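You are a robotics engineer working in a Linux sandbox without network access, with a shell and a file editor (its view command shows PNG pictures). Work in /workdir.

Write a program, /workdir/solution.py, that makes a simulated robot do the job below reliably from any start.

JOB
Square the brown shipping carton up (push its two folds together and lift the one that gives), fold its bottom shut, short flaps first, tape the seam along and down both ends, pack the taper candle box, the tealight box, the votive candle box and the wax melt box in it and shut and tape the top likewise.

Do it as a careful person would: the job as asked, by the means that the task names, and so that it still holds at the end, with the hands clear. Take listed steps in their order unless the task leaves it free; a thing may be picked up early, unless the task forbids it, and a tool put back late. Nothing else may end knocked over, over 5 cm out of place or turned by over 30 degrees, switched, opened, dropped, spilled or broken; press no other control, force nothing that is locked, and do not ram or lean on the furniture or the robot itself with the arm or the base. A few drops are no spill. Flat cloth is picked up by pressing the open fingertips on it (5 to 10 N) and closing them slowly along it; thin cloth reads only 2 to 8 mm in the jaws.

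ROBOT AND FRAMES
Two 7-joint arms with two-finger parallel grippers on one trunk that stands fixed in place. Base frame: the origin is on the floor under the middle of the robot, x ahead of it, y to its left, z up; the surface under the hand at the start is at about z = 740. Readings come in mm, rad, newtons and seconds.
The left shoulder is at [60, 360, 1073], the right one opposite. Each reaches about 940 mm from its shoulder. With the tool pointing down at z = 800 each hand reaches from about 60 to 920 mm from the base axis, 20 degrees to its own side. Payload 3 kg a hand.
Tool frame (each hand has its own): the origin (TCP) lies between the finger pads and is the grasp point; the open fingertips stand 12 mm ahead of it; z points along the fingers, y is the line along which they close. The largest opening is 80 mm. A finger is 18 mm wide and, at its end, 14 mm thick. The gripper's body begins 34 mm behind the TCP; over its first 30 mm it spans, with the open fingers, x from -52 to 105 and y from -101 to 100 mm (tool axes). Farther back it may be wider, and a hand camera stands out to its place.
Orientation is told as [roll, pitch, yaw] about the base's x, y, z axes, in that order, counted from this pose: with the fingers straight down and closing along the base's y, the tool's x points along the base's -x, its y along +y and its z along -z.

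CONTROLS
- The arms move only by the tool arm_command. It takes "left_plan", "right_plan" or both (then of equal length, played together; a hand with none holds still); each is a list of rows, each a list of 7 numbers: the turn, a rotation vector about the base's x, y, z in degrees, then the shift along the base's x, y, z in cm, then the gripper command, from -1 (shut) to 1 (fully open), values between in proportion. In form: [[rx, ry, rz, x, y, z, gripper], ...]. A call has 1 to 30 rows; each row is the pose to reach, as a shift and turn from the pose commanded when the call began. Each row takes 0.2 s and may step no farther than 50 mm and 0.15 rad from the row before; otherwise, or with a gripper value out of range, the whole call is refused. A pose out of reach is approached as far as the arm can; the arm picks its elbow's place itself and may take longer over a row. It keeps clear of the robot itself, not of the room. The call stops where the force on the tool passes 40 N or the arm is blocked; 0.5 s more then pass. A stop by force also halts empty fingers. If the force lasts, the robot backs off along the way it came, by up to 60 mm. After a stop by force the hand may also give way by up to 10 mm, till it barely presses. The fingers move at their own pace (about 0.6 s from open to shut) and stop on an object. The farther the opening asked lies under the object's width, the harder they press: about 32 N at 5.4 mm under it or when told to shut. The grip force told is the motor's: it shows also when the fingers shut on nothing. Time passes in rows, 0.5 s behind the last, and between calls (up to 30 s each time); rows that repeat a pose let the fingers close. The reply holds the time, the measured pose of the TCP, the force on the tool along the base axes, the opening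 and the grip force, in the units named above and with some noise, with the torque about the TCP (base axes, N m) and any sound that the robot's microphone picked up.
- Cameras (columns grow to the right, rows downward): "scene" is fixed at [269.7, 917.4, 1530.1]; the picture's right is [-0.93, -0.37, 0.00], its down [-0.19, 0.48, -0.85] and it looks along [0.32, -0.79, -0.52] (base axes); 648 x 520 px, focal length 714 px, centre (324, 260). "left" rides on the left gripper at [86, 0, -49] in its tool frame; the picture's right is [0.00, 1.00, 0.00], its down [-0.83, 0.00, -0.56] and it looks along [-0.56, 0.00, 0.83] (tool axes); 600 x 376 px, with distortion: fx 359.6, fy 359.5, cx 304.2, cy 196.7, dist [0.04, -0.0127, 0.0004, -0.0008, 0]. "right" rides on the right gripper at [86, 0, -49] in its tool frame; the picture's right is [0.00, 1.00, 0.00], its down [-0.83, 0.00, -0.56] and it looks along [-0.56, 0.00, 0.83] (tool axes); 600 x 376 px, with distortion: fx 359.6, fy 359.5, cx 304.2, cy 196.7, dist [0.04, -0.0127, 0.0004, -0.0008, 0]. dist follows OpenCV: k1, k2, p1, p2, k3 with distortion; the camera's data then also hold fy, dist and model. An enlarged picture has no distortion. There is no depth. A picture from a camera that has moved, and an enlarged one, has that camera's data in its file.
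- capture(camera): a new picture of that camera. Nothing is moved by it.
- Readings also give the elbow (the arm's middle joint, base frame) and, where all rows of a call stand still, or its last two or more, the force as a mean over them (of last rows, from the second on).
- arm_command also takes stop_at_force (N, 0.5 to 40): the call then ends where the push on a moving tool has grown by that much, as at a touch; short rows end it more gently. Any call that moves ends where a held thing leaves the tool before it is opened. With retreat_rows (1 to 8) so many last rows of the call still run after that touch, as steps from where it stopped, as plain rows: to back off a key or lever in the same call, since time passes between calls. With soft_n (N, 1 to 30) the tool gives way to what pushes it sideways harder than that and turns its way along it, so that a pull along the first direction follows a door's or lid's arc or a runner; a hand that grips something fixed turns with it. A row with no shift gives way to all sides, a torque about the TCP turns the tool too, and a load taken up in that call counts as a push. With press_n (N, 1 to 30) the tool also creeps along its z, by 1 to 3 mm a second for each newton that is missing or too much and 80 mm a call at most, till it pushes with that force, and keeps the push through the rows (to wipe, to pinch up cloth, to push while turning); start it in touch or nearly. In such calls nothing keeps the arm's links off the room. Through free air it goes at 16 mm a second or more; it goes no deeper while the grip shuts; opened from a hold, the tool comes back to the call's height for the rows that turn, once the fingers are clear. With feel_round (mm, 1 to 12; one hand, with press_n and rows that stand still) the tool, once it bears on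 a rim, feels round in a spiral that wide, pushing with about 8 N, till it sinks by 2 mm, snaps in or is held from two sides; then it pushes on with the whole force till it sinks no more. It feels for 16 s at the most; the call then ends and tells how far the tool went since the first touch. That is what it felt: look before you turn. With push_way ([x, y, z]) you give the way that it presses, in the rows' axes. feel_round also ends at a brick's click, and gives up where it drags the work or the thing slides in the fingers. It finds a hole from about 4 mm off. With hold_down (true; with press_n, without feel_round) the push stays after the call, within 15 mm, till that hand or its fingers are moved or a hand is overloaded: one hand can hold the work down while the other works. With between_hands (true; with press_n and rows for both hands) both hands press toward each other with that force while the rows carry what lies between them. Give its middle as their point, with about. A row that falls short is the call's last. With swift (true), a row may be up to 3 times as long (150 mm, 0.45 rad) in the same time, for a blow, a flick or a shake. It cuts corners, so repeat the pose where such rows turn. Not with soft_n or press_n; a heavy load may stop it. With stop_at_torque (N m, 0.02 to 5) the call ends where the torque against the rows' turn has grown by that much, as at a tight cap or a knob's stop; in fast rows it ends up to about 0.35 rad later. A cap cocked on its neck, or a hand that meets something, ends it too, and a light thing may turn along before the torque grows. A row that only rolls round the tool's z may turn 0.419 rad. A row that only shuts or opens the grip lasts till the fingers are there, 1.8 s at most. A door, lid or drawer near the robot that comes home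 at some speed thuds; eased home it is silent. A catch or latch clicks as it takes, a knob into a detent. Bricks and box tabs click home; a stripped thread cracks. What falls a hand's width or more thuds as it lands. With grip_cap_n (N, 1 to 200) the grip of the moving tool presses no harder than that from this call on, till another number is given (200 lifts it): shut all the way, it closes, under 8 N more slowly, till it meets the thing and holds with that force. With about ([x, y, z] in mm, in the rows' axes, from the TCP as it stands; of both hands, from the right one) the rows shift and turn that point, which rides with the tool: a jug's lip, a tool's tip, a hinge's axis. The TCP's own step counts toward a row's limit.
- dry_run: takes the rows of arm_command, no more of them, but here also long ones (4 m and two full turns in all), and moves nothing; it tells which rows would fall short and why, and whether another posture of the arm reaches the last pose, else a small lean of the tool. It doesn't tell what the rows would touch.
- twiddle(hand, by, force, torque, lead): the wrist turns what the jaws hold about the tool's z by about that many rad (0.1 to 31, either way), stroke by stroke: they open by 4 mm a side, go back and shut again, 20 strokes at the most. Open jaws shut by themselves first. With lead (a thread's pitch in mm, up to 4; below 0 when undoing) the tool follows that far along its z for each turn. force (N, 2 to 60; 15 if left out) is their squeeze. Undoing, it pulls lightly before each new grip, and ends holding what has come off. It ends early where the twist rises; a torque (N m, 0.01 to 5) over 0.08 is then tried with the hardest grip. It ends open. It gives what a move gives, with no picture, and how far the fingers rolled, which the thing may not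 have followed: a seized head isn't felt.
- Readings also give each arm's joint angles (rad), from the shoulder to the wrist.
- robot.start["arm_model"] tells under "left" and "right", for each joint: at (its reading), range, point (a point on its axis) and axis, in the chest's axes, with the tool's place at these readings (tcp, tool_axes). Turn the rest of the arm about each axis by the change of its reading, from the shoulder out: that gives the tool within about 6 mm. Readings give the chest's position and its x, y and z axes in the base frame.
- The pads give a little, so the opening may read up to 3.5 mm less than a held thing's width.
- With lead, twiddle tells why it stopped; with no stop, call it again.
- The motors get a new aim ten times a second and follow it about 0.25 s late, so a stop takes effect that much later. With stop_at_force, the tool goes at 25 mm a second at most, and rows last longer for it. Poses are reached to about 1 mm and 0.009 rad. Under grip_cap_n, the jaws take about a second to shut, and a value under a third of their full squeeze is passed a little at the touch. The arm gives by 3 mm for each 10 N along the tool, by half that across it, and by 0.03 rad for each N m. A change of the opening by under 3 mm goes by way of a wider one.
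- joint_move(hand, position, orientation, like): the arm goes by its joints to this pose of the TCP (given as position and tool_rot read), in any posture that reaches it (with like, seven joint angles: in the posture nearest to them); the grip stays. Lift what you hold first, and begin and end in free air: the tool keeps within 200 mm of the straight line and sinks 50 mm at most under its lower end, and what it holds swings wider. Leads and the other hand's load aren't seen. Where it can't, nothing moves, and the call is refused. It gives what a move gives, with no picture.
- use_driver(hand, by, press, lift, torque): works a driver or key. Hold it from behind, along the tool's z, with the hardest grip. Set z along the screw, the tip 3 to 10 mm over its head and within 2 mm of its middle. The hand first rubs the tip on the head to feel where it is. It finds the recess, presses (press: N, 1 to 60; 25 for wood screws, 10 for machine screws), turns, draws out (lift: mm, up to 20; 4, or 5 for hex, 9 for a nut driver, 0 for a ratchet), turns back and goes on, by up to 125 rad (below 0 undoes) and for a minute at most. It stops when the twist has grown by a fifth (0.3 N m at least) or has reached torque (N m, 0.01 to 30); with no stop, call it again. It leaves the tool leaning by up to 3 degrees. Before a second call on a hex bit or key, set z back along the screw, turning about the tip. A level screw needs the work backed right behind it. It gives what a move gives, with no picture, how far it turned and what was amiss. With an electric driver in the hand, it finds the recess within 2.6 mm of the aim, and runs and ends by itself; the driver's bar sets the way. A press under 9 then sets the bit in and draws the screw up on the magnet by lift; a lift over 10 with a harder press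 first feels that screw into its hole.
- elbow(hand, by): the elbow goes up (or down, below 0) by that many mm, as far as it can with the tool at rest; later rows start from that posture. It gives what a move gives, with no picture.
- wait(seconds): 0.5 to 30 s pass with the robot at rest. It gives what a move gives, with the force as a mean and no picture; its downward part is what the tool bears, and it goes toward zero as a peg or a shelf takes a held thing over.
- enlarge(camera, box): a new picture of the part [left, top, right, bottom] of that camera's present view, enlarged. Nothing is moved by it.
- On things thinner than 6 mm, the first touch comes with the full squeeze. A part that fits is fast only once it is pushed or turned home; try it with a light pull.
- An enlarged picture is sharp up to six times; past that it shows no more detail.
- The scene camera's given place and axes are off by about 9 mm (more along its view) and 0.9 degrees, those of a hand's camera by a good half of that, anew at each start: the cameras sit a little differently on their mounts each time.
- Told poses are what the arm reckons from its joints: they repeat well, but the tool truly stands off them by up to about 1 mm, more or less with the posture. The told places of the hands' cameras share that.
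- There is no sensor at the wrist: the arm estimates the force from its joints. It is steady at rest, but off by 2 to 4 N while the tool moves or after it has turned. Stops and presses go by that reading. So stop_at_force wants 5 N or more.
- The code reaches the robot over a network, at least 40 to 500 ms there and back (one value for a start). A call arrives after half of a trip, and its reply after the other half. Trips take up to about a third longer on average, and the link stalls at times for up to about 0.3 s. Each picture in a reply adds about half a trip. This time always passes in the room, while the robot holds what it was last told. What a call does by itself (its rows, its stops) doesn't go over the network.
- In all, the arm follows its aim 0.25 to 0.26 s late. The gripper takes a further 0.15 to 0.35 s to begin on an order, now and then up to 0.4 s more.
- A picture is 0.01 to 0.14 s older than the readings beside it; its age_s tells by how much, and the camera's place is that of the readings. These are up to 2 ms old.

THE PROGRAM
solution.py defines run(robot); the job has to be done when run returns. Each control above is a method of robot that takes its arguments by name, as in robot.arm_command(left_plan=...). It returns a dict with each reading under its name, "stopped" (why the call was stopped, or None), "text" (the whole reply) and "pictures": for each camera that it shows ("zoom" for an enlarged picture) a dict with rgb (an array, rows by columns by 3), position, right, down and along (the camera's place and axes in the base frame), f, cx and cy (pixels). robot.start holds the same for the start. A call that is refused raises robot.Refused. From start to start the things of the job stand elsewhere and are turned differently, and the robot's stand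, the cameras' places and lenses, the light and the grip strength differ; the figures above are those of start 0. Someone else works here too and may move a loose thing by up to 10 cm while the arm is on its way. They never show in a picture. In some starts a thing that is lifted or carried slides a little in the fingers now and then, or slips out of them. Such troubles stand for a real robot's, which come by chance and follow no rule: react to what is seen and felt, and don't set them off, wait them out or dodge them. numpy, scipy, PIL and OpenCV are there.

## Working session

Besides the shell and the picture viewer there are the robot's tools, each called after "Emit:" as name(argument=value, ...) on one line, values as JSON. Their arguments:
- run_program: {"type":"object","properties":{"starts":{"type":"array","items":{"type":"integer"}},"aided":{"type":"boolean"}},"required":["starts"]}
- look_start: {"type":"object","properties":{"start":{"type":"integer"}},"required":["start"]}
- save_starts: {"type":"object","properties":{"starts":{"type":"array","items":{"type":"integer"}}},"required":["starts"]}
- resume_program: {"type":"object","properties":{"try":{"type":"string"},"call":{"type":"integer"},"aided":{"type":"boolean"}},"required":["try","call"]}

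Start 0 reads:
clock: 0.0
left_position: [538.6, 153.7, 1020.7]
left_tool_rot: [0.0, 0.002, 0.002]
left_force: [0.0, 0.0, 0.0]
left_moment: [0.0, 0.0, 0.0]
left_grip_width: 79.9
left_gripper_force: 0.1
left_joint angles: [0.3, -0.019, 0.106, 2.229, 0.003, 0.934, 0.405]
left_elbow: [129.9, 329.0, 1391.0]
right_position: [441.9, -348.5, 1049.1]
right_tool_rot: [0.0, 0.002, 0.0]
right_force: [0.0, 0.0, 0.0]
right_moment: [0.0, 0.0, 0.0]
right_grip_width: 79.9
right_gripper_force: 0.1
right_joint angles: [0.03, -0.487, 0.0, 2.618, 0.0, 1.011, 0.03]
right_elbow: [-15.0, -362.0, 1391.0]
chest position: [0.1, 0.1, 1073.0]
chest axes: [[1.0, 0.0004, 0.0], [-0.0004, 1.0, 0.0], [0.0, 0.0, 1.0]]
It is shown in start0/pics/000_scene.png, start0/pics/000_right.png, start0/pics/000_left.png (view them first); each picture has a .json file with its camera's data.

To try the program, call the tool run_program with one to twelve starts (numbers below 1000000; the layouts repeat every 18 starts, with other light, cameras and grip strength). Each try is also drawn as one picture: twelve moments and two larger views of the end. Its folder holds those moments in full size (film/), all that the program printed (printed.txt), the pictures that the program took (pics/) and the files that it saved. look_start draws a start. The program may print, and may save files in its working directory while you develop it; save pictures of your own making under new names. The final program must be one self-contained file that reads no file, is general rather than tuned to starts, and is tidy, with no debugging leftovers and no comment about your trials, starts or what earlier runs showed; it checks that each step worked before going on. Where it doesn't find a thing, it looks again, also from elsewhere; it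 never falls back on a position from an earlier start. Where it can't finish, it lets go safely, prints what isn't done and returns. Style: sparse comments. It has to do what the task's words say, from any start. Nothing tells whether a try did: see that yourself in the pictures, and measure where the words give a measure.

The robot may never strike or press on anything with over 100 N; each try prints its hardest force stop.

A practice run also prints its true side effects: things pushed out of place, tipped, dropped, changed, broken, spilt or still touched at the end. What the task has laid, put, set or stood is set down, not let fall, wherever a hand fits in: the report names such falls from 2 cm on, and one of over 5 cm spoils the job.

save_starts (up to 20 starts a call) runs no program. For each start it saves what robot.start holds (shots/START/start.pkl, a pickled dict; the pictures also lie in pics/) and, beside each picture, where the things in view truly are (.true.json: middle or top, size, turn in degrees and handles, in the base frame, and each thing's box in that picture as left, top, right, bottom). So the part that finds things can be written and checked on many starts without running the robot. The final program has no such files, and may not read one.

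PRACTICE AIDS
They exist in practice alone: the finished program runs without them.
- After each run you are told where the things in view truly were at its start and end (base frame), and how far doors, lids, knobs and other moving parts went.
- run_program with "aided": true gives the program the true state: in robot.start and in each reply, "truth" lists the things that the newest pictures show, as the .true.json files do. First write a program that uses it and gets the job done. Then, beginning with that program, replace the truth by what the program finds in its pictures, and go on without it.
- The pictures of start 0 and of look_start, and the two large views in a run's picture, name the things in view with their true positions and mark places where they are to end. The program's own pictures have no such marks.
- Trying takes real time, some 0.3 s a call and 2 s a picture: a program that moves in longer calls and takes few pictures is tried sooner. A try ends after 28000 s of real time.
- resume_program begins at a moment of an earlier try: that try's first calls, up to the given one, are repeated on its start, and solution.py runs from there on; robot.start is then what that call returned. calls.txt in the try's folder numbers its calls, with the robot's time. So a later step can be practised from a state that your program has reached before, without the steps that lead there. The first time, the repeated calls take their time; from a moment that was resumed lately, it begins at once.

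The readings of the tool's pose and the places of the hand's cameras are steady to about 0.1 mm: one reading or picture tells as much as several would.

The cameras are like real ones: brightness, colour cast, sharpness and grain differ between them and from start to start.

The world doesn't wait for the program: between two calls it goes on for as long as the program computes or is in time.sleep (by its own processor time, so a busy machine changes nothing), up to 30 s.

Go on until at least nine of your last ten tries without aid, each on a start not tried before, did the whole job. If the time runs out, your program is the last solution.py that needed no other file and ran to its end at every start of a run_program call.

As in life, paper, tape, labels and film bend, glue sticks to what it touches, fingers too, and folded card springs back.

```bash
cd /workdir; ls -laR . | head -50; cat start0/pics/*.json; nproc; free -g; python3 -c "import cv2, scipy, numpy; print(cv2.__version__, scipy.__version__, numpy.__version__)"
```

```text
.:
total 16
drwxr-xr-x  4 agent agent 4096 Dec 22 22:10 .
drwxr-xr-x 22 root  root  4096 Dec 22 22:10 ..
drwxr-xr-x  2 agent agent 4096 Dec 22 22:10 pics
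drwxr-xr-x  3 agent agent 4096 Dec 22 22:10 start0

./pics:
total 8
drwxr-xr-x 2 agent agent 4096 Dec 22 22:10 .
drwxr-xr-x 4 agent agent 4096 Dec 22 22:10 ..

./start0:
total 12
drwxr-xr-x 3 agent agent 4096 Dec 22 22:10 .
drwxr-xr-x 4 agent agent 4096 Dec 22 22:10 ..
drwxr-xr-x 2 agent agent 4096 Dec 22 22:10 pics

./start0/pics:
total 1152
drwxr-xr-x 2 agent agent   4096 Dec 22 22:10 .
drwxr-xr-x 3 agent agent   4096 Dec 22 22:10 ..
-rw-r--r-- 1 agent agent    270 Jan  1  1970 000_left.json
-rw-r--r-- 1 agent agent 281541 Jan  1  1970 000_left.png
-rw-r--r-- 1 agent agent    271 Jan  1  1970 000_right.json
-rw-r--r-- 1 agent agent 309331 Jan  1  1970 000_right.png
-rw-r--r-- 1 agent agent    196 Jan  1  1970 000_scene.json
-rw-r--r-- 1 agent agent 563131 Jan  1  1970 000_scene.png
{"position": [453.1, 153.4, 1069.5], "right": [-0.0027, 1.0, 0.0009], "down": [0.8276, 0.0017, 0.5614], "along": [0.5614, 0.0023, -0.8276], "f": 359.6, "cx": 304.2, "cy": 196.7, "fy": 359.5, "dist": [0.04, -0.0127, 0.0004, -0.0008, 0], "model": "radial", "age_s": 0.038}{"position": [355.3, -348.7, 1097.4], "right": [-0.0016, 1.0, 0.0007], "down": [0.8273, 0.0009, 0.5618], "along": [0.5618, 0.0014, -0.8273], "f": 359.6, "cx": 304.2, "cy": 196.7, "fy": 359.5, "dist": [0.04, -0.0127, 0.0004, -0.0008, 0], "model": "radial", "age_s": 0.036}{"position": [269.7, 917.4, 1530.1], "right": [-0.9289, -0.3702, 0.0], "down": [-0.1926, 0.4833, -0.854], "along": [0.3162, -0.7933, -0.5203], "f": 714.3, "cx": 324.0, "cy": 260.0, "age_s": 0.046}2
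               total        used        free      shared  buff/cache   available
Mem:               3           0           3           0           0           3
Swap:              0           0           0
4.12.0 1.16.1 2.3.5
```

View /workdir/start0/pics/000_scene.png

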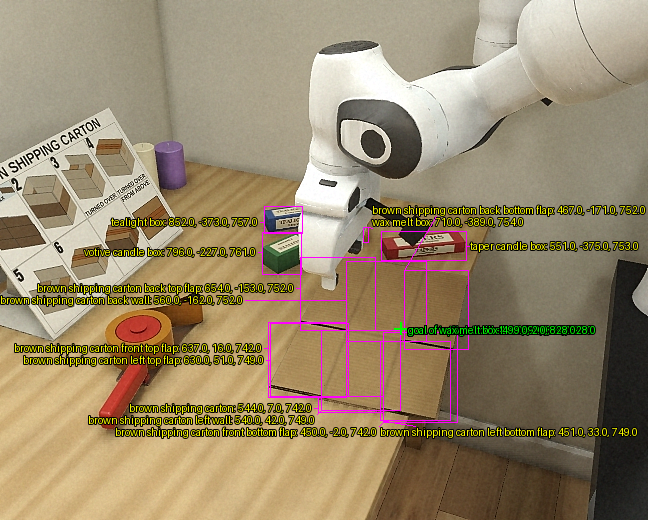

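View /workdir/start0/pics/000_right.png

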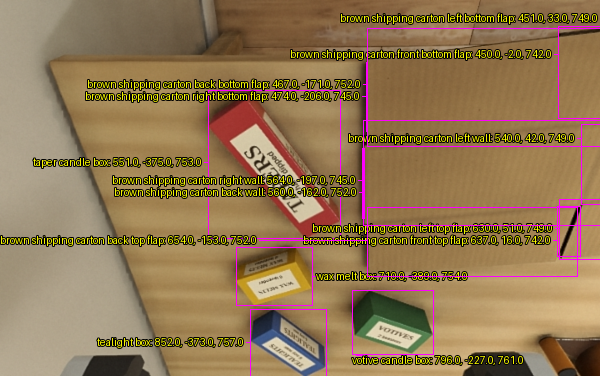

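View /workdir/start0/pics/000_left.png

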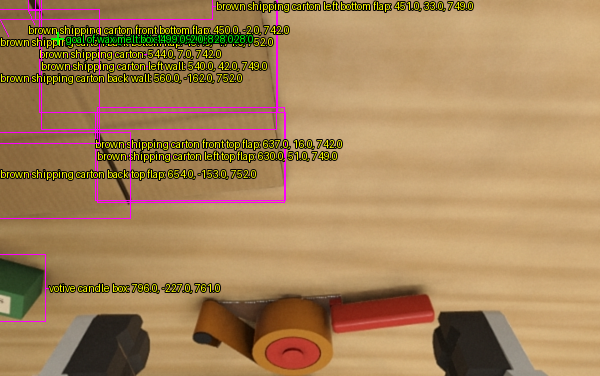

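Emit:
save_starts(starts=[0,1,2,3,4,5,6,7,8,9,10,11,12,13,14,15,16,17])

```text
shots/0: start.pkl, pics/000_scene.true.json, pics/000_right.true.json, pics/000_left.true.json
shots/1: start.pkl, pics/000_scene.true.json, pics/000_right.true.json, pics/000_left.true.json
shots/2: start.pkl, pics/000_scene.true.json, pics/000_right.true.json, pics/000_left.true.json
shots/3: start.pkl, pics/000_scene.true.json, pics/000_right.true.json, pics/000_left.true.json
shots/4: start.pkl, pics/000_scene.true.json, pics/000_right.true.json, pics/000_left.true.json
shots/5: start.pkl, pics/000_scene.true.json, pics/000_right.true.json, pics/000_left.true.json
shots/6: start.pkl, pics/000_scene.true.json, pics/000_right.true.json, pics/000_left.true.json
shots/7: start.pkl, pics/000_scene.true.json, pics/000_right.true.json, pics/000_left.true.json
shots/8: start.pkl, pics/000_scene.true.json, pics/000_right.true.json, pics/000_left.true.json
shots/9: start.pkl, pics/000_scene.true.json, pics/000_right.true.json, pics/000_left.true.json
shots/10: start.pkl, pics/000_scene.true.json, pics/000_right.true.json, pics/000_left.true.json
shots/11: start.pkl, pics/000_scene.true.json, pics/000_right.true.json, pics/000_left.true.json
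shots/12: start.pkl, pics/000_scene.true.json, pics/000_right.true.json, pics/000_left.true.json
shots/13: start.pkl, pics/000_scene.true.json, pics/000_right.true.json, pics/000_left.true.json
shots/14: start.pkl, pics/000_scene.true.json, pics/000_right.true.json, pics/000_left.true.json
shots/15: start.pkl, pics/000_scene.true.json, pics/000_right.true.json, pics/000_left.true.json
shots/16: start.pkl, pics/000_scene.true.json, pics/000_right.true.json, pics/000_left.true.json
shots/17: start.pkl, pics/000_scene.true.json, pics/000_right.true.json, pics/000_left.true.json
```

```bash
cd /workdir; ls -R shots/0 pics | head -40; cat shots/0/pics/*scene*.true.json; pip list 2>/dev/null | head -80
```

```text
pics:

shots/0:
pics
start.pkl

shots/0/pics:
000_left.json
000_left.png
000_left.true.json
000_right.json
000_right.png
000_right.true.json
000_scene.json
000_scene.png
000_scene.true.json
{"time_s": 0.0, "things": [{"name": "brown shipping carton", "centre": [544.0, 7.0, 742.0], "size": [240.0, 101.0, 4.0], "yaw": -84.0, "tilt": 0, "foot_top_z": [740.0, 743.0], "box": [318, 396, 383, 412]}, {"name": "taper candle box", "centre": [551.0, -375.0, 753.0], "size": [170.0, 48.0, 26.0], "yaw": -147.0, "tilt": 0, "foot_top_z": [740.0, 766.0], "box": [381, 231, 466, 260]}, {"name": "brown shipping carton inside", "top": [499.0, 2.0, 828.0], "size": [228.0, 158.0], "yaw": -84.0}, {"name": "tealight box", "centre": [852.0, -373.0, 757.0], "size": [122.0, 42.0, 35.0], "yaw": -140.0, "tilt": 0, "foot_top_z": [740.0, 775.0], "box": [264, 206, 302, 233]}, {"name": "votive candle box", "centre": [796.0, -227.0, 761.0], "size": [96.0, 50.0, 42.0], "yaw": 64.0, "tilt": 0, "foot_top_z": [740.0, 782.0], "box": [262, 232, 301, 274]}, {"name": "wax melt box", "centre": [710.0, -389.0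, 754.0], "size": [84.0, 52.0, 28.0], "yaw": -67.0, "tilt": 0, "foot_top_z": [740.0, 768.0], "box": [363, 227, 368, 242]}, {"name": "brown shipping carton left wall", "centre": [540.0, 42.0, 749.0], "moves": "turns", "axis": [-1.0, -0.1, 0.0], "pivot": [549.0, -43.0, 750.0], "now": 2.0, "shut_open": [90.0, 0.0], "box": [321, 330, 400, 410]}, {"name": "brown shipping carton left top flap", "centre": [630.0, 51.0, 749.0], "handles": [[664.0, 54.0, 749.0]], "moves": "turns", "axis": [-0.1, 0.99, -0.03], "pivot": [587.0, 46.0, 749.0], "now": 0.0, "shut_open": [90.0, 0.0], "box": [270, 323, 348, 396]}, {"name": "brown shipping carton left bottom flap", "centre": [451.0, 33.0, 749.0], "handles": [[419.0, 2.0, 750.0]], "moves": "turns", "axis": [0.1, -0.99, 0.03], "pivot": [494.0, 37.0, 749.0], "now": 0.0, "shut_open": [90.0, 0.0], "box": [380, 341, 450, 420]}, {"name": "brown shipping carton front top flap", "centre": [637.0, 16.0, 742.0], "handles": [[672.0, 20.0, 742.0]], "moves": "turns", "axis": [0.1, -1.0, 0.0], "pivot": [594.0, 12.0, 742.0], "now": 0.0, "shut_open": [90.0, 0.0], "box": [268, 322, 346, 397]}, {"name": "brown shipping carton front bottom flap", "centre": [450.0, -2.0, 742.0], "handles": [[412.0, 33.0, 742.0]], "moves": "turns", "axis": [-0.1, 1.0, 0.0], "pivot": [493.0, 2.0, 742.0], "now": 0.0, "shut_open": [90.0, 0.0], "box": [383, 332, 457, 422]}, {"name": "brown shipping carton right bottom flap", "centre": [474.0, -206.0, 745.0], "handles": [[437.0, -182.0, 744.0]], "moves": "turns", "axis": [-0.1, 0.99, -0.03], "pivot": [517.0, -202.0, 745.0], "now": -0.0, "shut_open": [90.0, 0.0]}, {"name": "brown shipping carton back bottom flap", "centre": [467.0, -171.0, 752.0], "handles": [[436.0, -214.0, 752.0]], "moves": "turns", "axis": [0.1, -1.0, 0.0], "pivot":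 [510.0, -167.0, 752.0], "now": 0.0, "shut_open": [90.0, 0.0], "box": [404, 270, 468, 349]}, {"name": "brown shipping carton right wall", "centre": [564.0, -197.0, 745.0], "moves": "turns", "axis": [-1.0, -0.1, 0.0], "pivot": [555.0, -113.0, 743.0], "now": 2.0, "shut_open": [90.0, 0.0]}, {"name": "brown shipping carton back wall", "centre": [560.0, -162.0, 752.0], "moves": "turns", "axis": [-1.0, -0.1, 0.0], "pivot": [572.0, -282.0, 750.0], "now": 178.0, "shut_open": [90.0, 0.0], "box": [346, 261, 426, 341]}, {"name": "brown shipping carton back top flap", "centre": [654.0, -153.0, 752.0], "handles": [[688.0, -149.0, 752.0]], "moves": "turns", "axis": [-0.1, 1.0, 0.0], "pivot": [611.0, -157.0, 752.0], "now": 0.0, "shut_open": [90.0, 0.0], "box": [300, 257, 375, 330]}]}
```

```bash
cd /workdir; python3 -c "
import pickle,json,numpy as np
s=pickle.load(open('shots/0/start.pkl','rb'))
for k,v in s.items():
    if k=='pictures': print(k,{c:list(p.keys()) for c,p in v.items()})
    else: print(k,v)
for i in range(18):
    T={}
    for c in ['scene','left','right']:
        for t in json.load(open(f'shots/{i}/pics/000_{c}.true.json'))['things']: T[t['name']]=t
    s=pickle.load(open(f'shots/{i}/start.pkl','rb'))
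    print(i, s['left_position'], s['right_position'], s['chest position'], s['pictures']['scene']['position'])
    for n,t in T.items():
        if 'flap' in n or 'wall' in n: continue
        print('   ',n,t.get('centre',t.get('top')),t.get('size'),t.get('yaw'))
"; python3 -m pip list 2>/dev/null | head -60; python3 -V
```

```text
stopped None
text clock: 0.0
left_position: [538.6, 153.7, 1020.7]
left_tool_rot: [0.0, 0.002, 0.002]
left_force: [0.0, 0.0, 0.0]
left_moment: [0.0, 0.0, 0.0]
left_grip_width: 79.9
left_gripper_force: 0.1
left_joint angles: [0.3, -0.019, 0.106, 2.229, 0.003, 0.934, 0.405]
left_elbow: [129.9, 329.0, 1391.0]
right_position: [441.9, -348.5, 1049.1]
right_tool_rot: [0.0, 0.002, 0.0]
right_force: [0.0, 0.0, 0.0]
right_moment: [0.0, 0.0, 0.0]
right_grip_width: 79.9
right_gripper_force: 0.1
right_joint angles: [0.03, -0.487, 0.0, 2.618, 0.0, 1.011, 0.03]
right_elbow: [-15.0, -362.0, 1391.0]
chest position: [0.1, 0.1, 1073.0]
chest axes: [[1.0, 0.0004, 0.0], [-0.0004, 1.0, 0.0], [0.0, 0.0, 1.0]]
clock 0.0
left_position [538.6, 153.7, 1020.7]
left_tool_rot [0.0, 0.002, 0.002]
left_force [0.0, 0.0, 0.0]
left_moment [0.0, 0.0, 0.0]
left_grip_width 79.9
left_gripper_force 0.1
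left_joint angles [0.3, -0.019, 0.106, 2.229, 0.003, 0.934, 0.405]
left_elbow [129.9, 329.0, 1391.0]
right_position [441.9, -348.5, 1049.1]
right_tool_rot [0.0, 0.002, 0.0]
right_force [0.0, 0.0, 0.0]
right_moment [0.0, 0.0, 0.0]
right_grip_width 79.9
right_gripper_force 0.1
right_joint angles [0.03, -0.487, 0.0, 2.618, 0.0, 1.011, 0.03]
right_elbow [-15.0, -362.0, 1391.0]
chest position [0.1, 0.1, 1073.0]
chest axes [[1.0, 0.0004, 0.0], [-0.0004, 1.0, 0.0], [0.0, 0.0, 1.0]]
pictures {'scene': ['position', 'right', 'down', 'along', 'f', 'cx', 'cy', 'age_s', 'rgb'], 'right': ['position', 'right', 'down', 'along', 'f', 'cx', 'cy', 'fy', 'dist', 'model', 'age_s', 'rgb'], 'left': ['position', 'right', 'down', 'along', 'f', 'cx', 'cy', 'fy', 'dist', 'model', 'age_s', 'rgb']}
arm_model {'left': {'at': [0.30055, -0.0199, 0.10594, 2.22931, 0.00367, 0.93358, 0.40561], 'range': [[-2.86234, 2.86234], [-1.72788, 1.72788], [-2.86234, 2.86234], [0.10472, 3.03687], [-2.86234, 2.86234], [-0.57596, 3.12414], [-3.64774, 2.07694]], 'point': [[60.0, 360.0, 0.0], [60.0, 360.0, 0.0], [54.0, 361.9, 315.9], [129.8, 329.2, 317.6], [458.2, 188.2, 154.9], [458.2, 188.2, 154.9], [539.0, 153.6, 47.8]], 'axis': [[0.0, 0.0, -1.0], [0.2961, 0.9552, 0.0], [0.019, -0.0059, -0.9998], [0.3954, 0.9185, 0.0021], [-0.7379, 0.3163, 0.5961], [0.3934, 0.9194, -0.0008], [0.0017, 0.0002, 1.0]], 'slides': [False, False, False, False, False, False, False], 'tcp': [538.8, 153.5, -52.2], 'tool_axes': [[-1.0, -0.0012, 0.0017], [-0.0012, 1.0, -0.0002], [-0.0017, -0.0002, -1.0]]}, 'right': {'at': [0.0295, -0.48625, -0.00017, 2.61869, 0.0, 1.01037, 0.02915], 'range': [[-2.86234, 2.86234], [-1.72788, 1.72788], [-2.86234, 2.86234], [0.10472, 3.03687], [-2.86234, 2.86234], [-0.57596, 3.12414], [-3.64774, 2.07694]], 'point':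 [[60.0, -360.0, 0.0], [60.0, -360.0, 0.0], [-87.6, -364.4, 279.4], [-14.7, -362.2, 317.9], [354.1, -351.4, 183.2], [354.1, -351.4, 183.2], [441.9, -348.8, 76.1]], 'axis': [[0.0, 0.0, 1.0], [-0.0296, 0.9996, 0.0], [-0.4671, -0.0138, 0.8841], [-0.0294, 0.9996, 0.0001], [0.846, 0.0249, -0.5326], [-0.0294, 0.9996, 0.0001], [-0.0013, 0.0001, -1.0]], 'slides': [False, False, False, False, False, False, False], 'tcp': [441.8, -348.8, -23.9], 'tool_axes': [[-1.0, -0.0003, 0.0013], [-0.0003, 1.0, 0.0001], [-0.0013, 0.0001, -1.0]]}}
0 [538.6, 153.7, 1020.7] [441.9, -348.5, 1049.1] [0.1, 0.1, 1073.0] [ 269.7  917.4 1530.1]
    brown shipping carton [544.0, 7.0, 742.0] [240.0, 101.0, 4.0] -84.0
    taper candle box [551.0, -375.0, 753.0] [170.0, 48.0, 26.0] -147.0
    brown shipping carton inside [499.0, 2.0, 828.0] [228.0, 158.0] -84.0
    tealight box [852.0, -373.0, 757.0] [122.0, 42.0, 35.0] -140.0
    votive candle box [796.0, -227.0, 761.0] [96.0, 50.0, 42.0] 64.0
    wax melt box [710.0, -389.0, 754.0] [84.0, 52.0, 28.0] -67.0
1 [479.8, 71.3, 1038.8] [465.8, -472.3, 1064.2] [0.0, 0.2, 1072.9] [ 127.4  872.9 2166.6]
    brown shipping carton [396.0, 19.0, 742.0] [240.0, 101.0, 4.0] -81.0
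    taper candle box [392.0, -411.0, 753.0] [170.0, 48.0, 26.0] -147.0
    brown shipping carton inside [352.0, 12.0, 828.0] [228.0, 158.0] -81.0
    tealight box [688.0, -181.0, 757.0] [122.0, 42.0, 35.0] -116.0
    votive candle box [737.0, -352.0, 761.0] [96.0, 50.0, 42.0] 109.0
    wax melt box [526.0, -518.0, 754.0] [84.0, 52.0, 28.0] 88.0
    red tape gun [684.0, 223.0, 769.0] [307.0, 125.0, 58.0] -84.0
2 [498.9, 161.5, 1028.6] [559.7, -353.1, 983.3] [-0.0, -0.0, 1073.0] [ -80.5 1095.9 1813.8]
    brown shipping carton [530.0, 55.0, 742.0] [240.0, 101.0, 4.0] -90.0
    taper candle box [435.0, -343.0, 753.0] [170.0, 48.0, 26.0] 113.0
    brown shipping carton inside [485.0, 55.0, 828.0] [228.0, 158.0] -90.0
    tealight box [583.0, -304.0, 757.0] [122.0, 42.0, 35.0] -93.0
    votive candle box [837.0, -135.0, 761.0] [96.0, 50.0, 42.0] -135.0
    wax melt box [704.0, -440.0, 754.0] [84.0, 52.0, 28.0] 137.0
3 [487.0, 293.8, 1069.7] [500.0, -220.1, 996.9] [0.1, -0.1, 1073.1] [ 268.9 1355.6 1683.8]
    brown shipping carton [562.0, 153.0, 742.0] [240.0, 101.0, 4.0] -105.0
    taper candle box [600.0, -254.0, 753.0] [170.0, 48.0, 26.0] 5.0
    brown shipping carton inside [519.0, 164.0, 828.0] [228.0, 158.0] -105.0
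    tealight box [705.0, -76.0, 757.0] [122.0, 42.0, 35.0] -89.0
    votive candle box [773.0, -277.0, 761.0] [96.0, 50.0, 42.0] -140.0
    wax melt box [841.0, -57.0, 754.0] [84.0, 52.0, 28.0] -128.0
4 [497.6, 175.2, 997.0] [630.8, -297.7, 1077.9] [0.1, -0.0, 1073.0] [ 195.8  917.6 1523.4]
    brown shipping carton [530.0, 105.0, 742.0] [240.0, 101.0, 4.0] -90.0
    taper candle box [564.0, -319.0, 753.0] [170.0, 48.0, 26.0] 118.0
    brown shipping carton inside [485.0, 105.0, 828.0] [228.0, 158.0] -90.0
    tealight box [818.0, -17.0, 757.0] [122.0, 42.0, 35.0] 93.0
    votive candle box [725.0, -66.0, 761.0] [96.0, 50.0, 42.0] -173.0
    wax melt box [702.0, -293.0, 754.0] [84.0, 52.0, 28.0] 58.0
    red tape gun [754.0, 271.0, 769.0] [307.0, 125.0, 58.0] -80.0
5 [688.5, 115.0, 997.6] [530.0, -395.2, 1011.3] [0.0, 0.1, 1073.1] [ 606.8  531.8 1564.2]
    brown shipping carton [593.0, 44.0, 742.0] [240.0, 101.0, 4.0] -84.0
    taper candle box [550.0, -336.0, 753.0] [170.0, 48.0, 26.0] 5.0
    brown shipping carton inside [549.0, 40.0, 829.0] [228.0, 158.0] -84.0
    tealight box [883.0, -181.0, 757.0] [122.0, 42.0, 35.0] 161.0
    votive candle box [755.0, -278.0, 761.0] [96.0, 50.0, 42.0] 14.0
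    wax melt box [761.0, -384.0, 754.0] [84.0, 52.0, 28.0] 8.0
    red tape gun [854.0, 271.0, 769.0] [307.0, 125.0, 58.0] -80.0
6 [505.1, 148.9, 1009.3] [585.3, -381.1, 1047.3] [0.1, -0.1, 1073.1] [ 242.1  526.5 1488.8]
    brown shipping carton [506.0, 102.0, 742.0] [240.0, 101.0, 4.0] -87.0
    taper candle box [548.0, -289.0, 753.0] [170.0, 48.0, 26.0] -166.0
    brown shipping carton inside [462.0, 99.0, 829.0] [228.0, 158.0] -87.0
    tealight box [738.0, -104.0, 757.0] [122.0, 42.0, 35.0] 129.0
    votive candle box [769.0, -256.0, 761.0] [96.0, 50.0, 42.0] -101.0
    wax melt box [524.0, -452.0, 754.0] [84.0, 52.0, 28.0] -92.0
    red tape gun [683.0, 258.0, 769.0] [307.0, 125.0, 58.0] -76.0
7 [671.4, 142.6, 1036.6] [503.3, -240.6, 1085.3] [-0.0, 0.1, 1073.0] [ 110.1  888.2 1625.6]
    brown shipping carton [545.0, 81.0, 742.0] [240.0, 101.0, 4.0] -80.0
    taper candle box [408.0, -386.0, 753.0] [170.0, 48.0, 26.0] 141.0
    brown shipping carton inside [501.0, 73.0, 828.0] [228.0, 158.0] -80.0
    tealight box [810.0, -28.0, 757.0] [122.0, 42.0, 35.0] 76.0
    votive candle box [646.0, -272.0, 761.0] [96.0, 50.0, 42.0] 14.0
    wax melt box [820.0, -380.0, 754.0] [84.0, 52.0, 28.0] -7.0
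    red tape gun [767.0, 278.0, 769.0] [307.0, 125.0, 58.0] -99.0
    carton leaflet [982.0, 67.0, 873.0] [420.0, 193.0, 265.0] -90.0
8 [584.8, 113.8, 1058.9] [545.7, -404.2, 1084.6] [-0.1, -0.1, 1073.1] [ -59.9  969.2 1962.7]
    brown shipping carton [486.0, 33.0, 742.0] [240.0, 101.0, 4.0] -67.0
    taper candle box [462.0, -467.0, 753.0] [170.0, 48.0, 26.0] -57.0
    brown shipping carton inside [445.0, 15.0, 828.0] [228.0, 158.0] -67.0
    tealight box [813.0, -171.0, 757.0] [122.0, 42.0, 35.0] 144.0
    votive candle box [635.0, -348.0, 761.0] [96.0, 50.0, 42.0] -5.0
    wax melt box [822.0, -453.0, 754.0] [84.0, 52.0, 28.0] -132.0
    red tape gun [770.0, 138.0, 769.0] [307.0, 125.0, 58.0] -79.0
9 [493.5, 203.7, 1027.4] [596.3, -348.9, 1064.0] [-0.2, -0.1, 1073.0] [ 236.   608.  1515.2]
    brown shipping carton [551.0, 148.0, 742.0] [240.0, 101.0, 4.0] -115.0
    taper candle box [416.0, -375.0, 753.0] [170.0, 48.0, 26.0] 156.0
    brown shipping carton inside [510.0, 167.0, 828.0] [228.0, 158.0] -115.0
    tealight box [773.0, -202.0, 757.0] [122.0, 42.0, 35.0] -138.0
    votive candle box [443.0, -263.0, 761.0] [96.0, 50.0, 42.0] 17.0
    wax melt box [724.0, -349.0, 754.0] [84.0, 52.0, 28.0] -179.0
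    red tape gun [771.0, 255.0, 769.0] [307.0, 125.0, 58.0] -82.0
10 [611.0, 188.7, 988.4] [605.0, -302.9, 1086.3] [0.1, -0.0, 1073.0] [ 343.9  866.5 1581.2]
    brown shipping carton [504.0, 92.0, 742.0] [240.0, 101.0, 4.0] -90.0
    taper candle box [544.0, -382.0, 753.0] [170.0, 48.0, 26.0] 136.0
    brown shipping carton inside [460.0, 92.0, 829.0] [228.0, 158.0] -90.0
    tealight box [792.0, -183.0, 757.0] [122.0, 42.0, 35.0] 134.0
    votive candle box [824.0, -326.0, 761.0] [96.0, 50.0, 42.0] 159.0
    wax melt box [617.0, -507.0, 754.0] [84.0, 52.0, 28.0] -165.0
    red tape gun [754.0, 171.0, 769.0] [307.0, 125.0, 58.0] -80.0
11 [618.6, 177.8, 1034.2] [460.7, -354.5, 1071.0] [-0.1, -0.0, 1072.9] [ 115.9  949.1 2024.9]
    brown shipping carton [621.0, 10.0, 742.0] [240.0, 101.0, 4.0] -77.0
    taper candle box [574.0, -413.0, 753.0] [170.0, 48.0, 26.0] -168.0
    brown shipping carton inside [578.0, -1.0, 828.0] [228.0, 158.0] -77.0
    tealight box [901.0, -147.0, 757.0] [122.0, 42.0, 35.0] 48.0
    votive candle box [819.0, -364.0, 761.0] [96.0, 50.0, 42.0] 9.0
    wax melt box [744.0, -523.0, 754.0] [84.0, 52.0, 28.0] -63.0
    red tape gun [871.0, 165.0, 769.0] [307.0, 125.0, 58.0] -63.0
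12 [587.2, 342.5, 1013.4] [546.3, -235.8, 990.9] [0.1, 0.1, 1073.0] [ -26.8 1041.1 2141.1]
    taper candle box [591.0, -30.0, 753.0] [170.0, 48.0, 26.0] 26.0
    brown shipping carton inside [554.0, 181.0, 829.0] [228.0, 158.0] 89.0
    tealight box [769.0, -303.0, 757.0] [122.0, 42.0, 35.0] -178.0
    votive candle box [535.0, -224.0, 761.0] [96.0, 50.0, 42.0] 67.0
    wax melt box [824.0, -206.0, 754.0] [84.0, 52.0, 28.0] -116.0
    red tape gun [754.0, 271.0, 769.0] [307.0, 125.0, 58.0] -80.0
13 [640.7, 156.7, 1023.1] [438.7, -267.7, 1039.5] [-0.1, 0.1, 1072.9] [ 276.5 1068.2 1942.9]
    brown shipping carton [630.0, 55.0, 742.0] [240.0, 101.0, 4.0] -90.0
    taper candle box [682.0, -387.0, 753.0] [170.0, 48.0, 26.0] -109.0
    brown shipping carton inside [585.0, 55.0, 828.0] [228.0, 158.0] -90.0
    tealight box [867.0, -99.0, 757.0] [122.0, 42.0, 35.0] 54.0
    votive candle box [907.0, -242.0, 761.0] [96.0, 50.0, 42.0] 7.0
    wax melt box [516.0, -333.0, 754.0] [84.0, 52.0, 28.0] 159.0
    red tape gun [854.0, 221.0, 769.0] [307.0, 125.0, 58.0] -80.0
14 [476.8, 192.0, 1017.2] [546.0, -349.7, 1058.7] [-0.1, -0.0, 1073.0] [ 552.6  430.3 1622.1]
    brown shipping carton [592.0, 82.0, 742.0] [240.0, 101.0, 4.0] -82.0
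    taper candle box [506.0, -334.0, 753.0] [170.0, 48.0, 26.0] -123.0
    brown shipping carton inside [548.0, 76.0, 828.0] [228.0, 158.0] -82.0
    tealight box [885.0, -47.0, 757.0] [122.0, 42.0, 35.0] -78.0
    votive candle box [652.0, -313.0, 761.0] [96.0, 50.0, 42.0] 19.0
    wax melt box [739.0, -420.0, 754.0] [84.0, 52.0, 28.0] -95.0
15 [576.7, 271.6, 1079.1] [592.8, -197.6, 1000.6] [-0.1, 0.1, 1073.0] [ 139.6  784.  2296.9]
    taper candle box [547.0, -219.0, 753.0] [170.0, 48.0, 26.0] 85.0
    brown shipping carton inside [474.0, 183.0, 829.0] [228.0, 158.0] -92.0
    tealight box [726.0, -78.0, 757.0] [122.0, 42.0, 35.0] -58.0
    votive candle box [752.0, -270.0, 761.0] [96.0, 50.0, 42.0] 164.0
    wax melt box [757.0, -395.0, 754.0] [84.0, 52.0, 28.0] 167.0
    red tape gun [725.0, 325.0, 769.0] [307.0, 125.0, 58.0] -75.0
16 [582.7, 188.7, 1069.4] [548.2, -245.6, 1008.4] [-0.0, -0.2, 1073.1] [ 273.   979.1 2093. ]
    brown shipping carton [597.0, 77.0, 742.0] [240.0, 101.0, 4.0] -95.0
    taper candle box [578.0, -400.0, 753.0] [170.0, 48.0, 26.0] -30.0
    brown shipping carton inside [553.0, 81.0, 829.0] [228.0, 158.0] -95.0
    tealight box [852.0, 4.0, 757.0] [122.0, 42.0, 35.0] 147.0
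    votive candle box [852.0, -287.0, 761.0] [96.0, 50.0, 42.0] 111.0
    wax melt box [784.0, -430.0, 754.0] [84.0, 52.0, 28.0] -23.0
17 [569.5, 105.8, 1024.1] [585.2, -380.9, 1065.4] [0.0, 0.0, 1073.0] [ 286.7  700.1 1744.1]
    brown shipping carton [519.0, 71.0, 742.0] [240.0, 101.0, 4.0] -92.0
    taper candle box [559.0, -371.0, 753.0] [170.0, 48.0, 26.0] -138.0
    brown shipping carton inside [475.0, 72.0, 828.0] [228.0, 158.0] -92.0
    tealight box [749.0, -267.0, 757.0] [122.0, 42.0, 35.0] -42.0
    votive candle box [710.0, -456.0, 761.0] [96.0, 50.0, 42.0] -174.0
    wax melt box [428.0, -285.0, 754.0] [84.0, 52.0, 28.0] -92.0
    red tape gun [771.0, 241.0, 769.0] [307.0, 125.0, 58.0] -69.0
Python 3.13.15
```

```bash
cd /workdir; mkdir -p v; python3 -c "
from PIL import Image
for k in range(2):
    W=Image.new('RGB',(648*3,520*3))
    for j in range(9):
        W.paste(Image.open(f'shots/{k*9+j}/pics/000_scene.png'),(648*(j%3),520*(j//3)))
    W.save(f'v/scenes{k}.png')
"
```

```text
(no output)
```

View /workdir/v/scenes0.png

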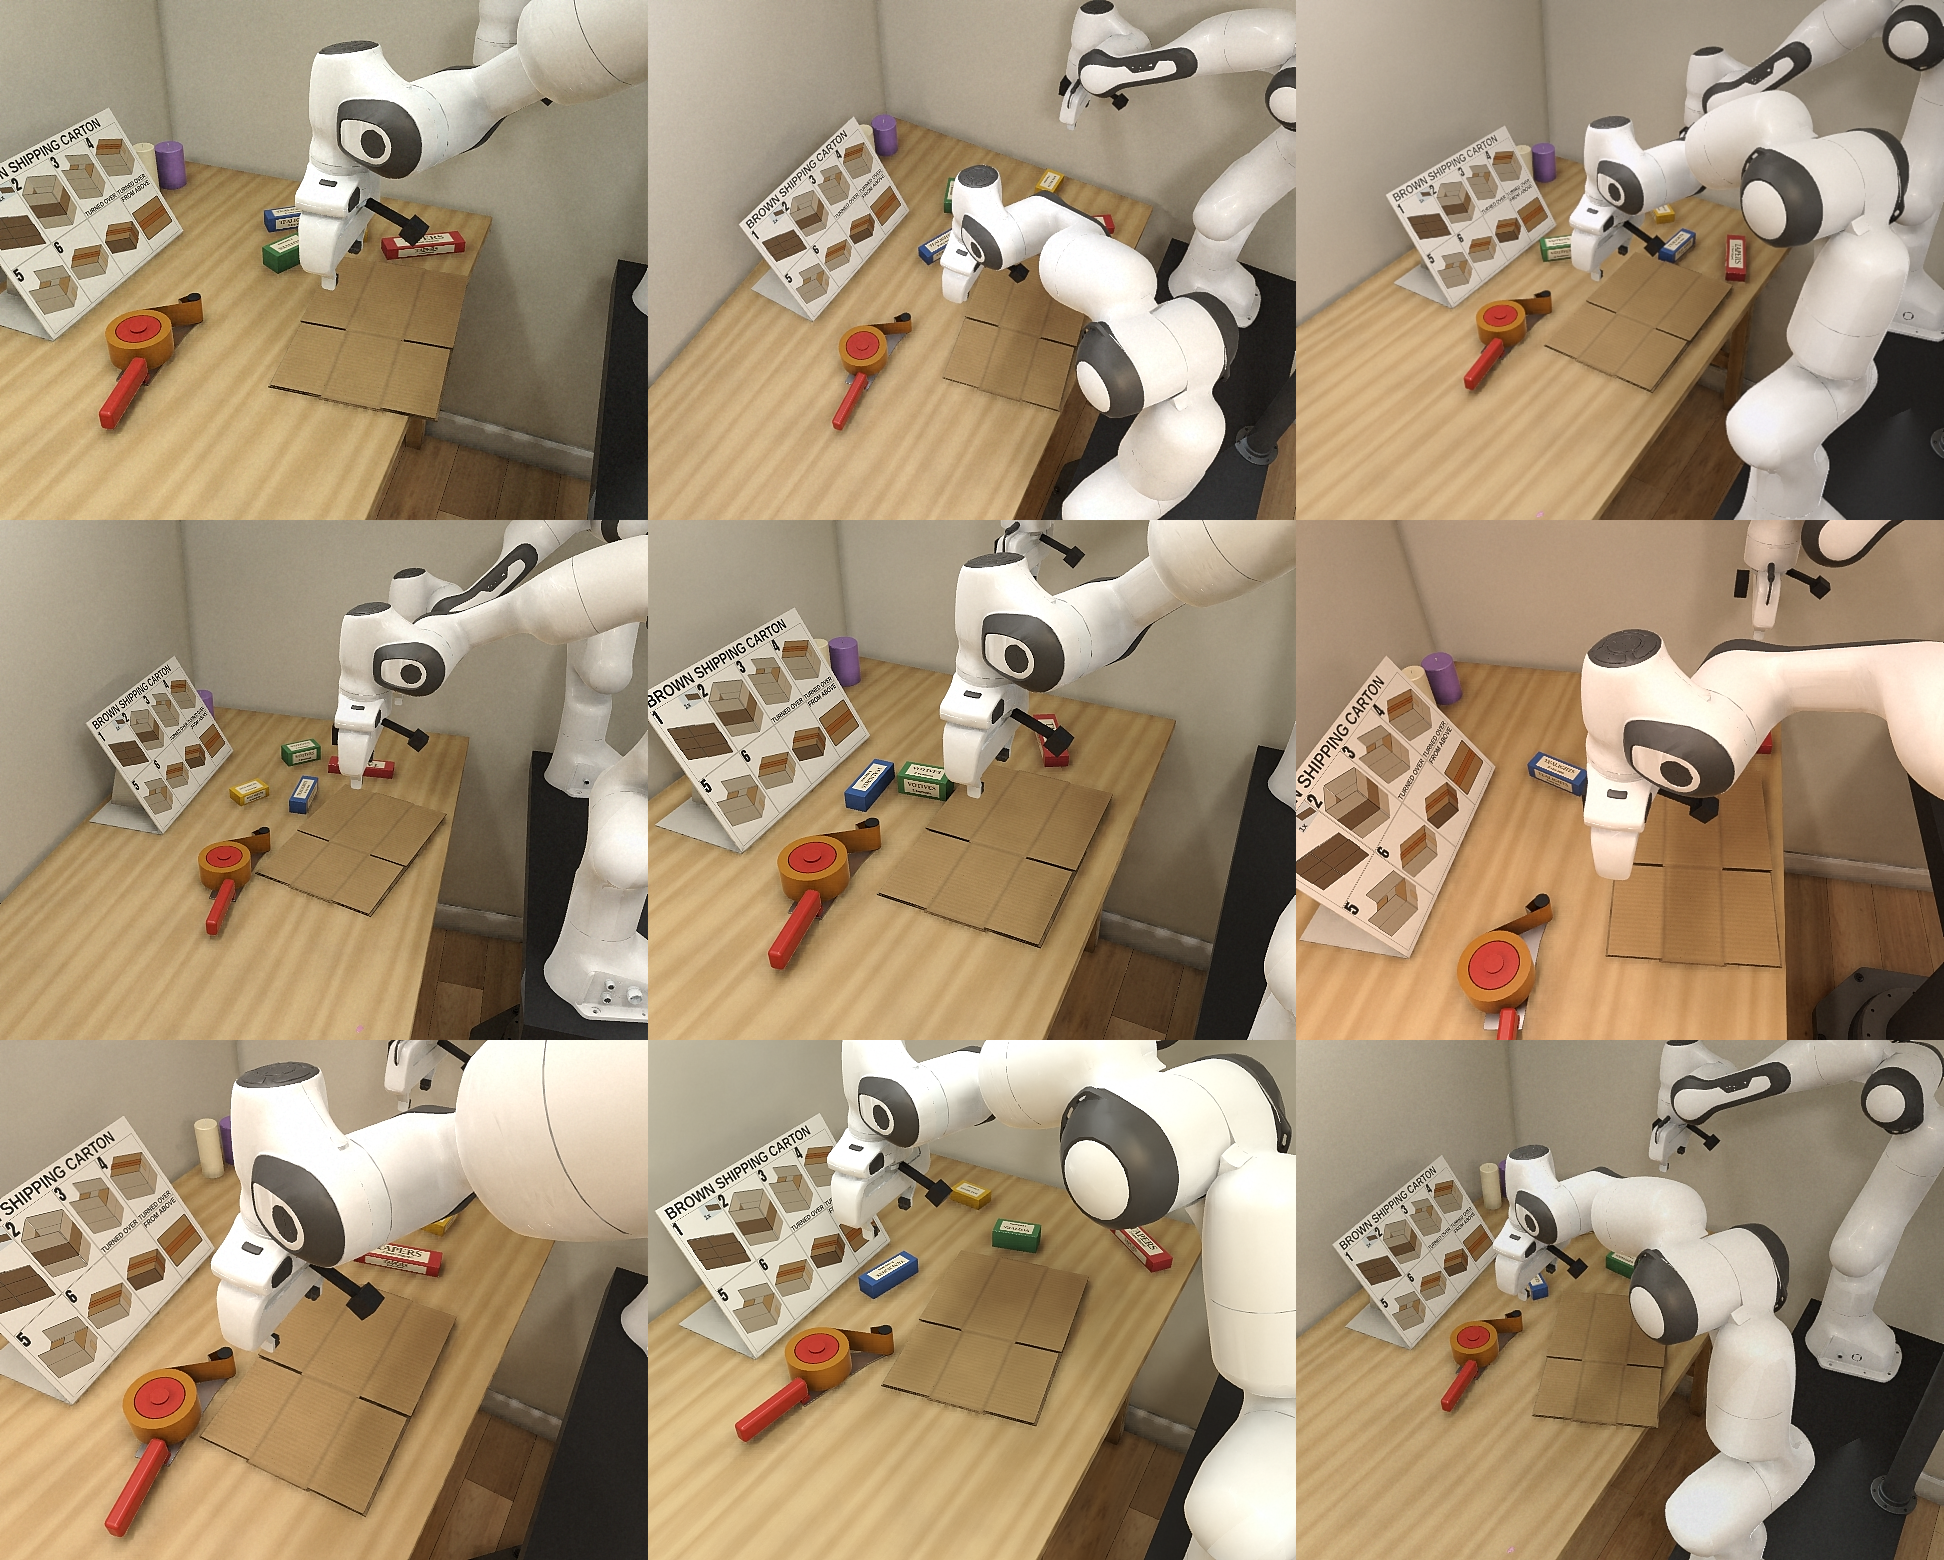

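```bash
cd /workdir; cat > solution.py <<'EOF'
import numpy as np, json
def run(robot):
    print(json.dumps(robot.start.get('truth')))
    r=robot.enlarge(camera='scene', box=[0,65,245,320])
    print(r['text'])
    r=robot.enlarge(camera='scene', box=[0,120,130,250])
    r=robot.enlarge(camera='scene', box=[100,90,245,250])
    r=robot.enlarge(camera='scene', box=[80,275,255,410])
    print(json.dumps(r.get('truth')))
    r=robot.enlarge(camera='scene', box=[165,275,255,345])
    r=robot.enlarge(camera='scene', box=[225,280,425,400])
    r=robot.arm_command(left_plan=[[0,0,0,0,3,0,1],[0,0,0,0,6,0,1]])
    print(r['text']); print(r.keys(), r['pictures'].keys())
    r=robot.dry_run(left_plan=[[0,0,0,0,3,0,1],[0,0,0,50,6,0,1]])
    print(r)
    print([a for a in dir(robot) if not a.startswith('_')])
EOF
```

```text
(no output)
```

Emit:
run_program(starts=[7], aided=true)

```text
start 7: the program ran to its end; ended at 3 s after 8 calls; force stops 0; side effects: none; picture: runs/002_start7/film.png
truly, at the start (base frame, mm): brown shipping carton middle [545.0, 81.0, 742.0], turned -80.0 degrees; taper candle box middle [408.0, -386.0, 753.0], turned 141.0 degrees; brown shipping carton inside top [501.0, 73.0, 828.0], turned -80.0 degrees; tealight box middle [810.0, -28.0, 757.0], turned 76.0 degrees; votive candle box middle [646.0, -272.0, 761.0], turned 14.0 degrees; wax melt box middle [820.0, -380.0, 754.0], turned -7.0 degrees; brown shipping carton left top flap middle [627.0, 132.0, 749.0], turned to 0.0 degrees (shut 90.0, open 0.0); brown shipping carton front top flap middle [637.0, 98.0, 742.0], turned to 0.0 degrees (shut 90.0, open 0.0); red tape gun middle [767.0, 278.0, 769.0], turned -99.0 degrees; brown shipping carton left wall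 middle [539.0, 116.0, 749.0], turned to 2.0 degrees (shut 90.0, open 0.0); brown shipping carton back top flap middle [667.0, -70.0, 752.0], turned to 0.0 degrees (shut 90.0, open 0.0); brown shipping carton back bottom flap middle [482.0, -102.0, 752.0], turned to 0.0 degrees (shut 90.0, open 0.0); brown shipping carton left bottom flap middle [450.0, 100.0, 749.0], turned to 0.0 degrees (shut 90.0, open 0.0); brown shipping carton back wall middle [575.0, -86.0, 752.0], turned to 178.0 degrees (shut 90.0, open 0.0); brown shipping carton front bottom flap middle [452.0, 65.0, 742.0], turned to 0.0 degrees (shut 90.0, open 0.0); carton leaflet middle [982.0, 67.0, 873.0], turned -90.0 degrees
truly, at the end (base frame, mm): brown shipping carton middle [545.0, 81.0, 742.0], turned -80.0 degrees; taper candle box middle [408.0, -386.0, 753.0], turned 141.0 degrees; brown shipping carton inside top [501.0, 73.0, 828.0], turned -80.0 degrees; tealight box middle [810.0, -28.0, 757.0], turned 76.0 degrees; votive candle box middle [646.0, -272.0, 761.0], turned 14.0 degrees; wax melt box middle [820.0, -380.0, 754.0], turned -7.0 degrees; red tape gun middle [767.0, 278.0, 769.0], turned -99.0 degrees; brown shipping carton left top flap middle [627.0, 132.0, 749.0], turned to 0.0 degrees (shut 90.0, open 0.0); brown shipping carton front top flap middle [637.0, 98.0, 742.0], turned to 0.0 degrees (shut 90.0, open 0.0); brown shipping carton left wall middle [539.0, 116.0, 749.0], turned to 2.0 degrees (shut 90.0, open 0.0); brown shipping carton right bottom flap middle [492.0, -136.0, 745.0], turned to -0.0 degrees (shut 90.0, open 0.0); brown shipping carton back bottom flap middle [482.0, -102.0, 752.0], turned to 0.0 degrees (shut 90.0, open 0.0); brown shipping carton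 back wall middle [575.0, -86.0, 752.0], turned to 178.0 degrees (shut 90.0, open 0.0); brown shipping carton left bottom flap middle [450.0, 100.0, 749.0], turned to 0.0 degrees (shut 90.0, open 0.0); brown shipping carton front bottom flap middle [452.0, 65.0, 742.0], turned to 0.0 degrees (shut 90.0, open 0.0); brown shipping carton back top flap middle [667.0, -70.0, 752.0], turned to 0.0 degrees (shut 90.0, open 0.0)
truly, parts that move: brown shipping carton left top flap turns from 90 (shut) to 0 (open) degrees: 0 at the start, 0 to 0 on the way, 0 at the end; brown shipping carton front top flap turns from 90 (shut) to 0 (open) degrees: 0 at the start, 0 to 0 on the way, 0 at the end; brown shipping carton left wall turns from 90 (shut) to 0 (open) degrees: 2 at the start, 2 to 2 on the way, 2 at the end; brown shipping carton back top flap turns from 90 (shut) to 0 (open) degrees: 0 at the start, 0 to 0 on the way, 0 at the end; brown shipping carton back bottom flap turns from 90 (shut) to 0 (open) degrees: 0 at the start, 0 to 0 on the way, 0 at the end; brown shipping carton left bottom flap turns from 90 (shut) to 0 (open) degrees: 0 at the start, 0 to 0 on the way, 0 at the end; brown shipping carton back wall turns from 90 (shut) to 0 (open) degrees: 178 at the start, 178 to 178 on the way, 178 at the end; brown shipping carton front bottom flap turns from 90 (shut) to 0 (open) degrees: 0 at the start, 0 to 0 on the way, 0 at the end
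ilt': 0, 'foot_top_z': [740.0, 775.0]}, {'name': 'votive candle box', 'centre': [646.0, -272.0, 761.0], 'size': [96.0, 50.0, 42.0], 'yaw': 14.0, 'tilt': 0, 'foot_top_z': [740.0, 782.0]}, {'name': 'wax melt box', 'centre': [820.0, -380.0, 754.0], 'size': [84.0, 52.0, 28.0], 'yaw': -7.0, 'tilt': 0, 'foot_top_z': [740.0, 768.0]}, {'name': 'red tape gun', 'centre': [767.0, 278.0, 769.0], 'size': [307.0, 125.0, 58.0], 'yaw': -99.0, 'tilt': 0, 'foot_top_z': [740.0, 798.0], 'handles': [[764.0, 373.0, 769.0]]}, {'name': 'brown shipping carton left top flap', 'centre': [627.0, 132.0, 749.0], 'handles': [[661.0, 138.0, 749.0]], 'moves': 'turns', 'axis': [-0.17, 0.98, -0.03], 'pivot': [585.0, 124.0, 749.0], 'now': 0.0, 'shut_open': [90.0, 0.0]}, {'name': 'brown shipping carton front top flap', 'centre': [637.0, 98.0, 742.0], 'handles': [[671.0, 104.0, 742.0]], 'moves': 'turns', 'axis': [0.18, -0.98, 0.0], 'pivot': [595.0, 90.0, 742.0], 'now': 0.0, 'shut_open': [90.0, 0.0]}, {'name': 'brown shipping carton left wall', 'centre': [539.0, 116.0, 749.0], 'moves': 'turns', 'axis': [-0.98, -0.18, 0.0], 'pivot': [554.0, 32.0, 750.0], 'now': 2.0, 'shut_open': [90.0, 0.0]}, {'name': 'brown shipping carton back bottom flap', 'centre': [482.0, -102.0, 752.0], 'handles': [[455.0, -147.0, 752.0]], 'moves': 'turns', 'axis': [0.18, -0.98, 0.0], 'pivot': [525.0, -95.0, 752.0], 'now': 0.0, 'shut_open': [90.0, 0.0]}, {'name': 'brown shipping carton back wall', 'centre': [575.0, -86.0, 752.0], 'moves': 'turns', 'axis': [-0.98, -0.18, 0.0], 'pivot': [596.0, -204.0, 750.0], 'now': 178.0, 'shut_open': [90.0, 0.0]}, {'name': 'brown shipping carton left bottom flap', 'centre': [450.0, 100.0, 749.0], 'handles': [[421.0, 67.0, 750.0]], 'moves': 'turns', 'axis': [0.17, -0.98, 0.03], 'pivot': [493.0, 108.0, 749.0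], 'now': 0.0, 'shut_open': [90.0, 0.0]}, {'name': 'brown shipping carton front bottom flap', 'centre': [452.0, 65.0, 742.0], 'handles': [[411.0, 97.0, 742.0]], 'moves': 'turns', 'axis': [-0.18, 0.98, 0.0], 'pivot': [495.0, 72.0, 742.0], 'now': 0.0, 'shut_open': [90.0, 0.0]}, {'name': 'brown shipping carton back top flap', 'centre': [667.0, -70.0, 752.0], 'handles': [[701.0, -64.0, 752.0]], 'moves': 'turns', 'axis': [-0.18, 0.98, 0.0], 'pivot': [624.0, -77.0, 752.0], 'now': 0.0, 'shut_open': [90.0, 0.0]}, {'name': 'carton leaflet', 'centre': [982.0, 67.0, 873.0], 'size': [420.0, 193.0, 265.0], 'yaw': -90.0, 'tilt': 0, 'foot_top_z': [740.0, 1005.0]}], 'pictures': {}}
['Refused', 'start']
```

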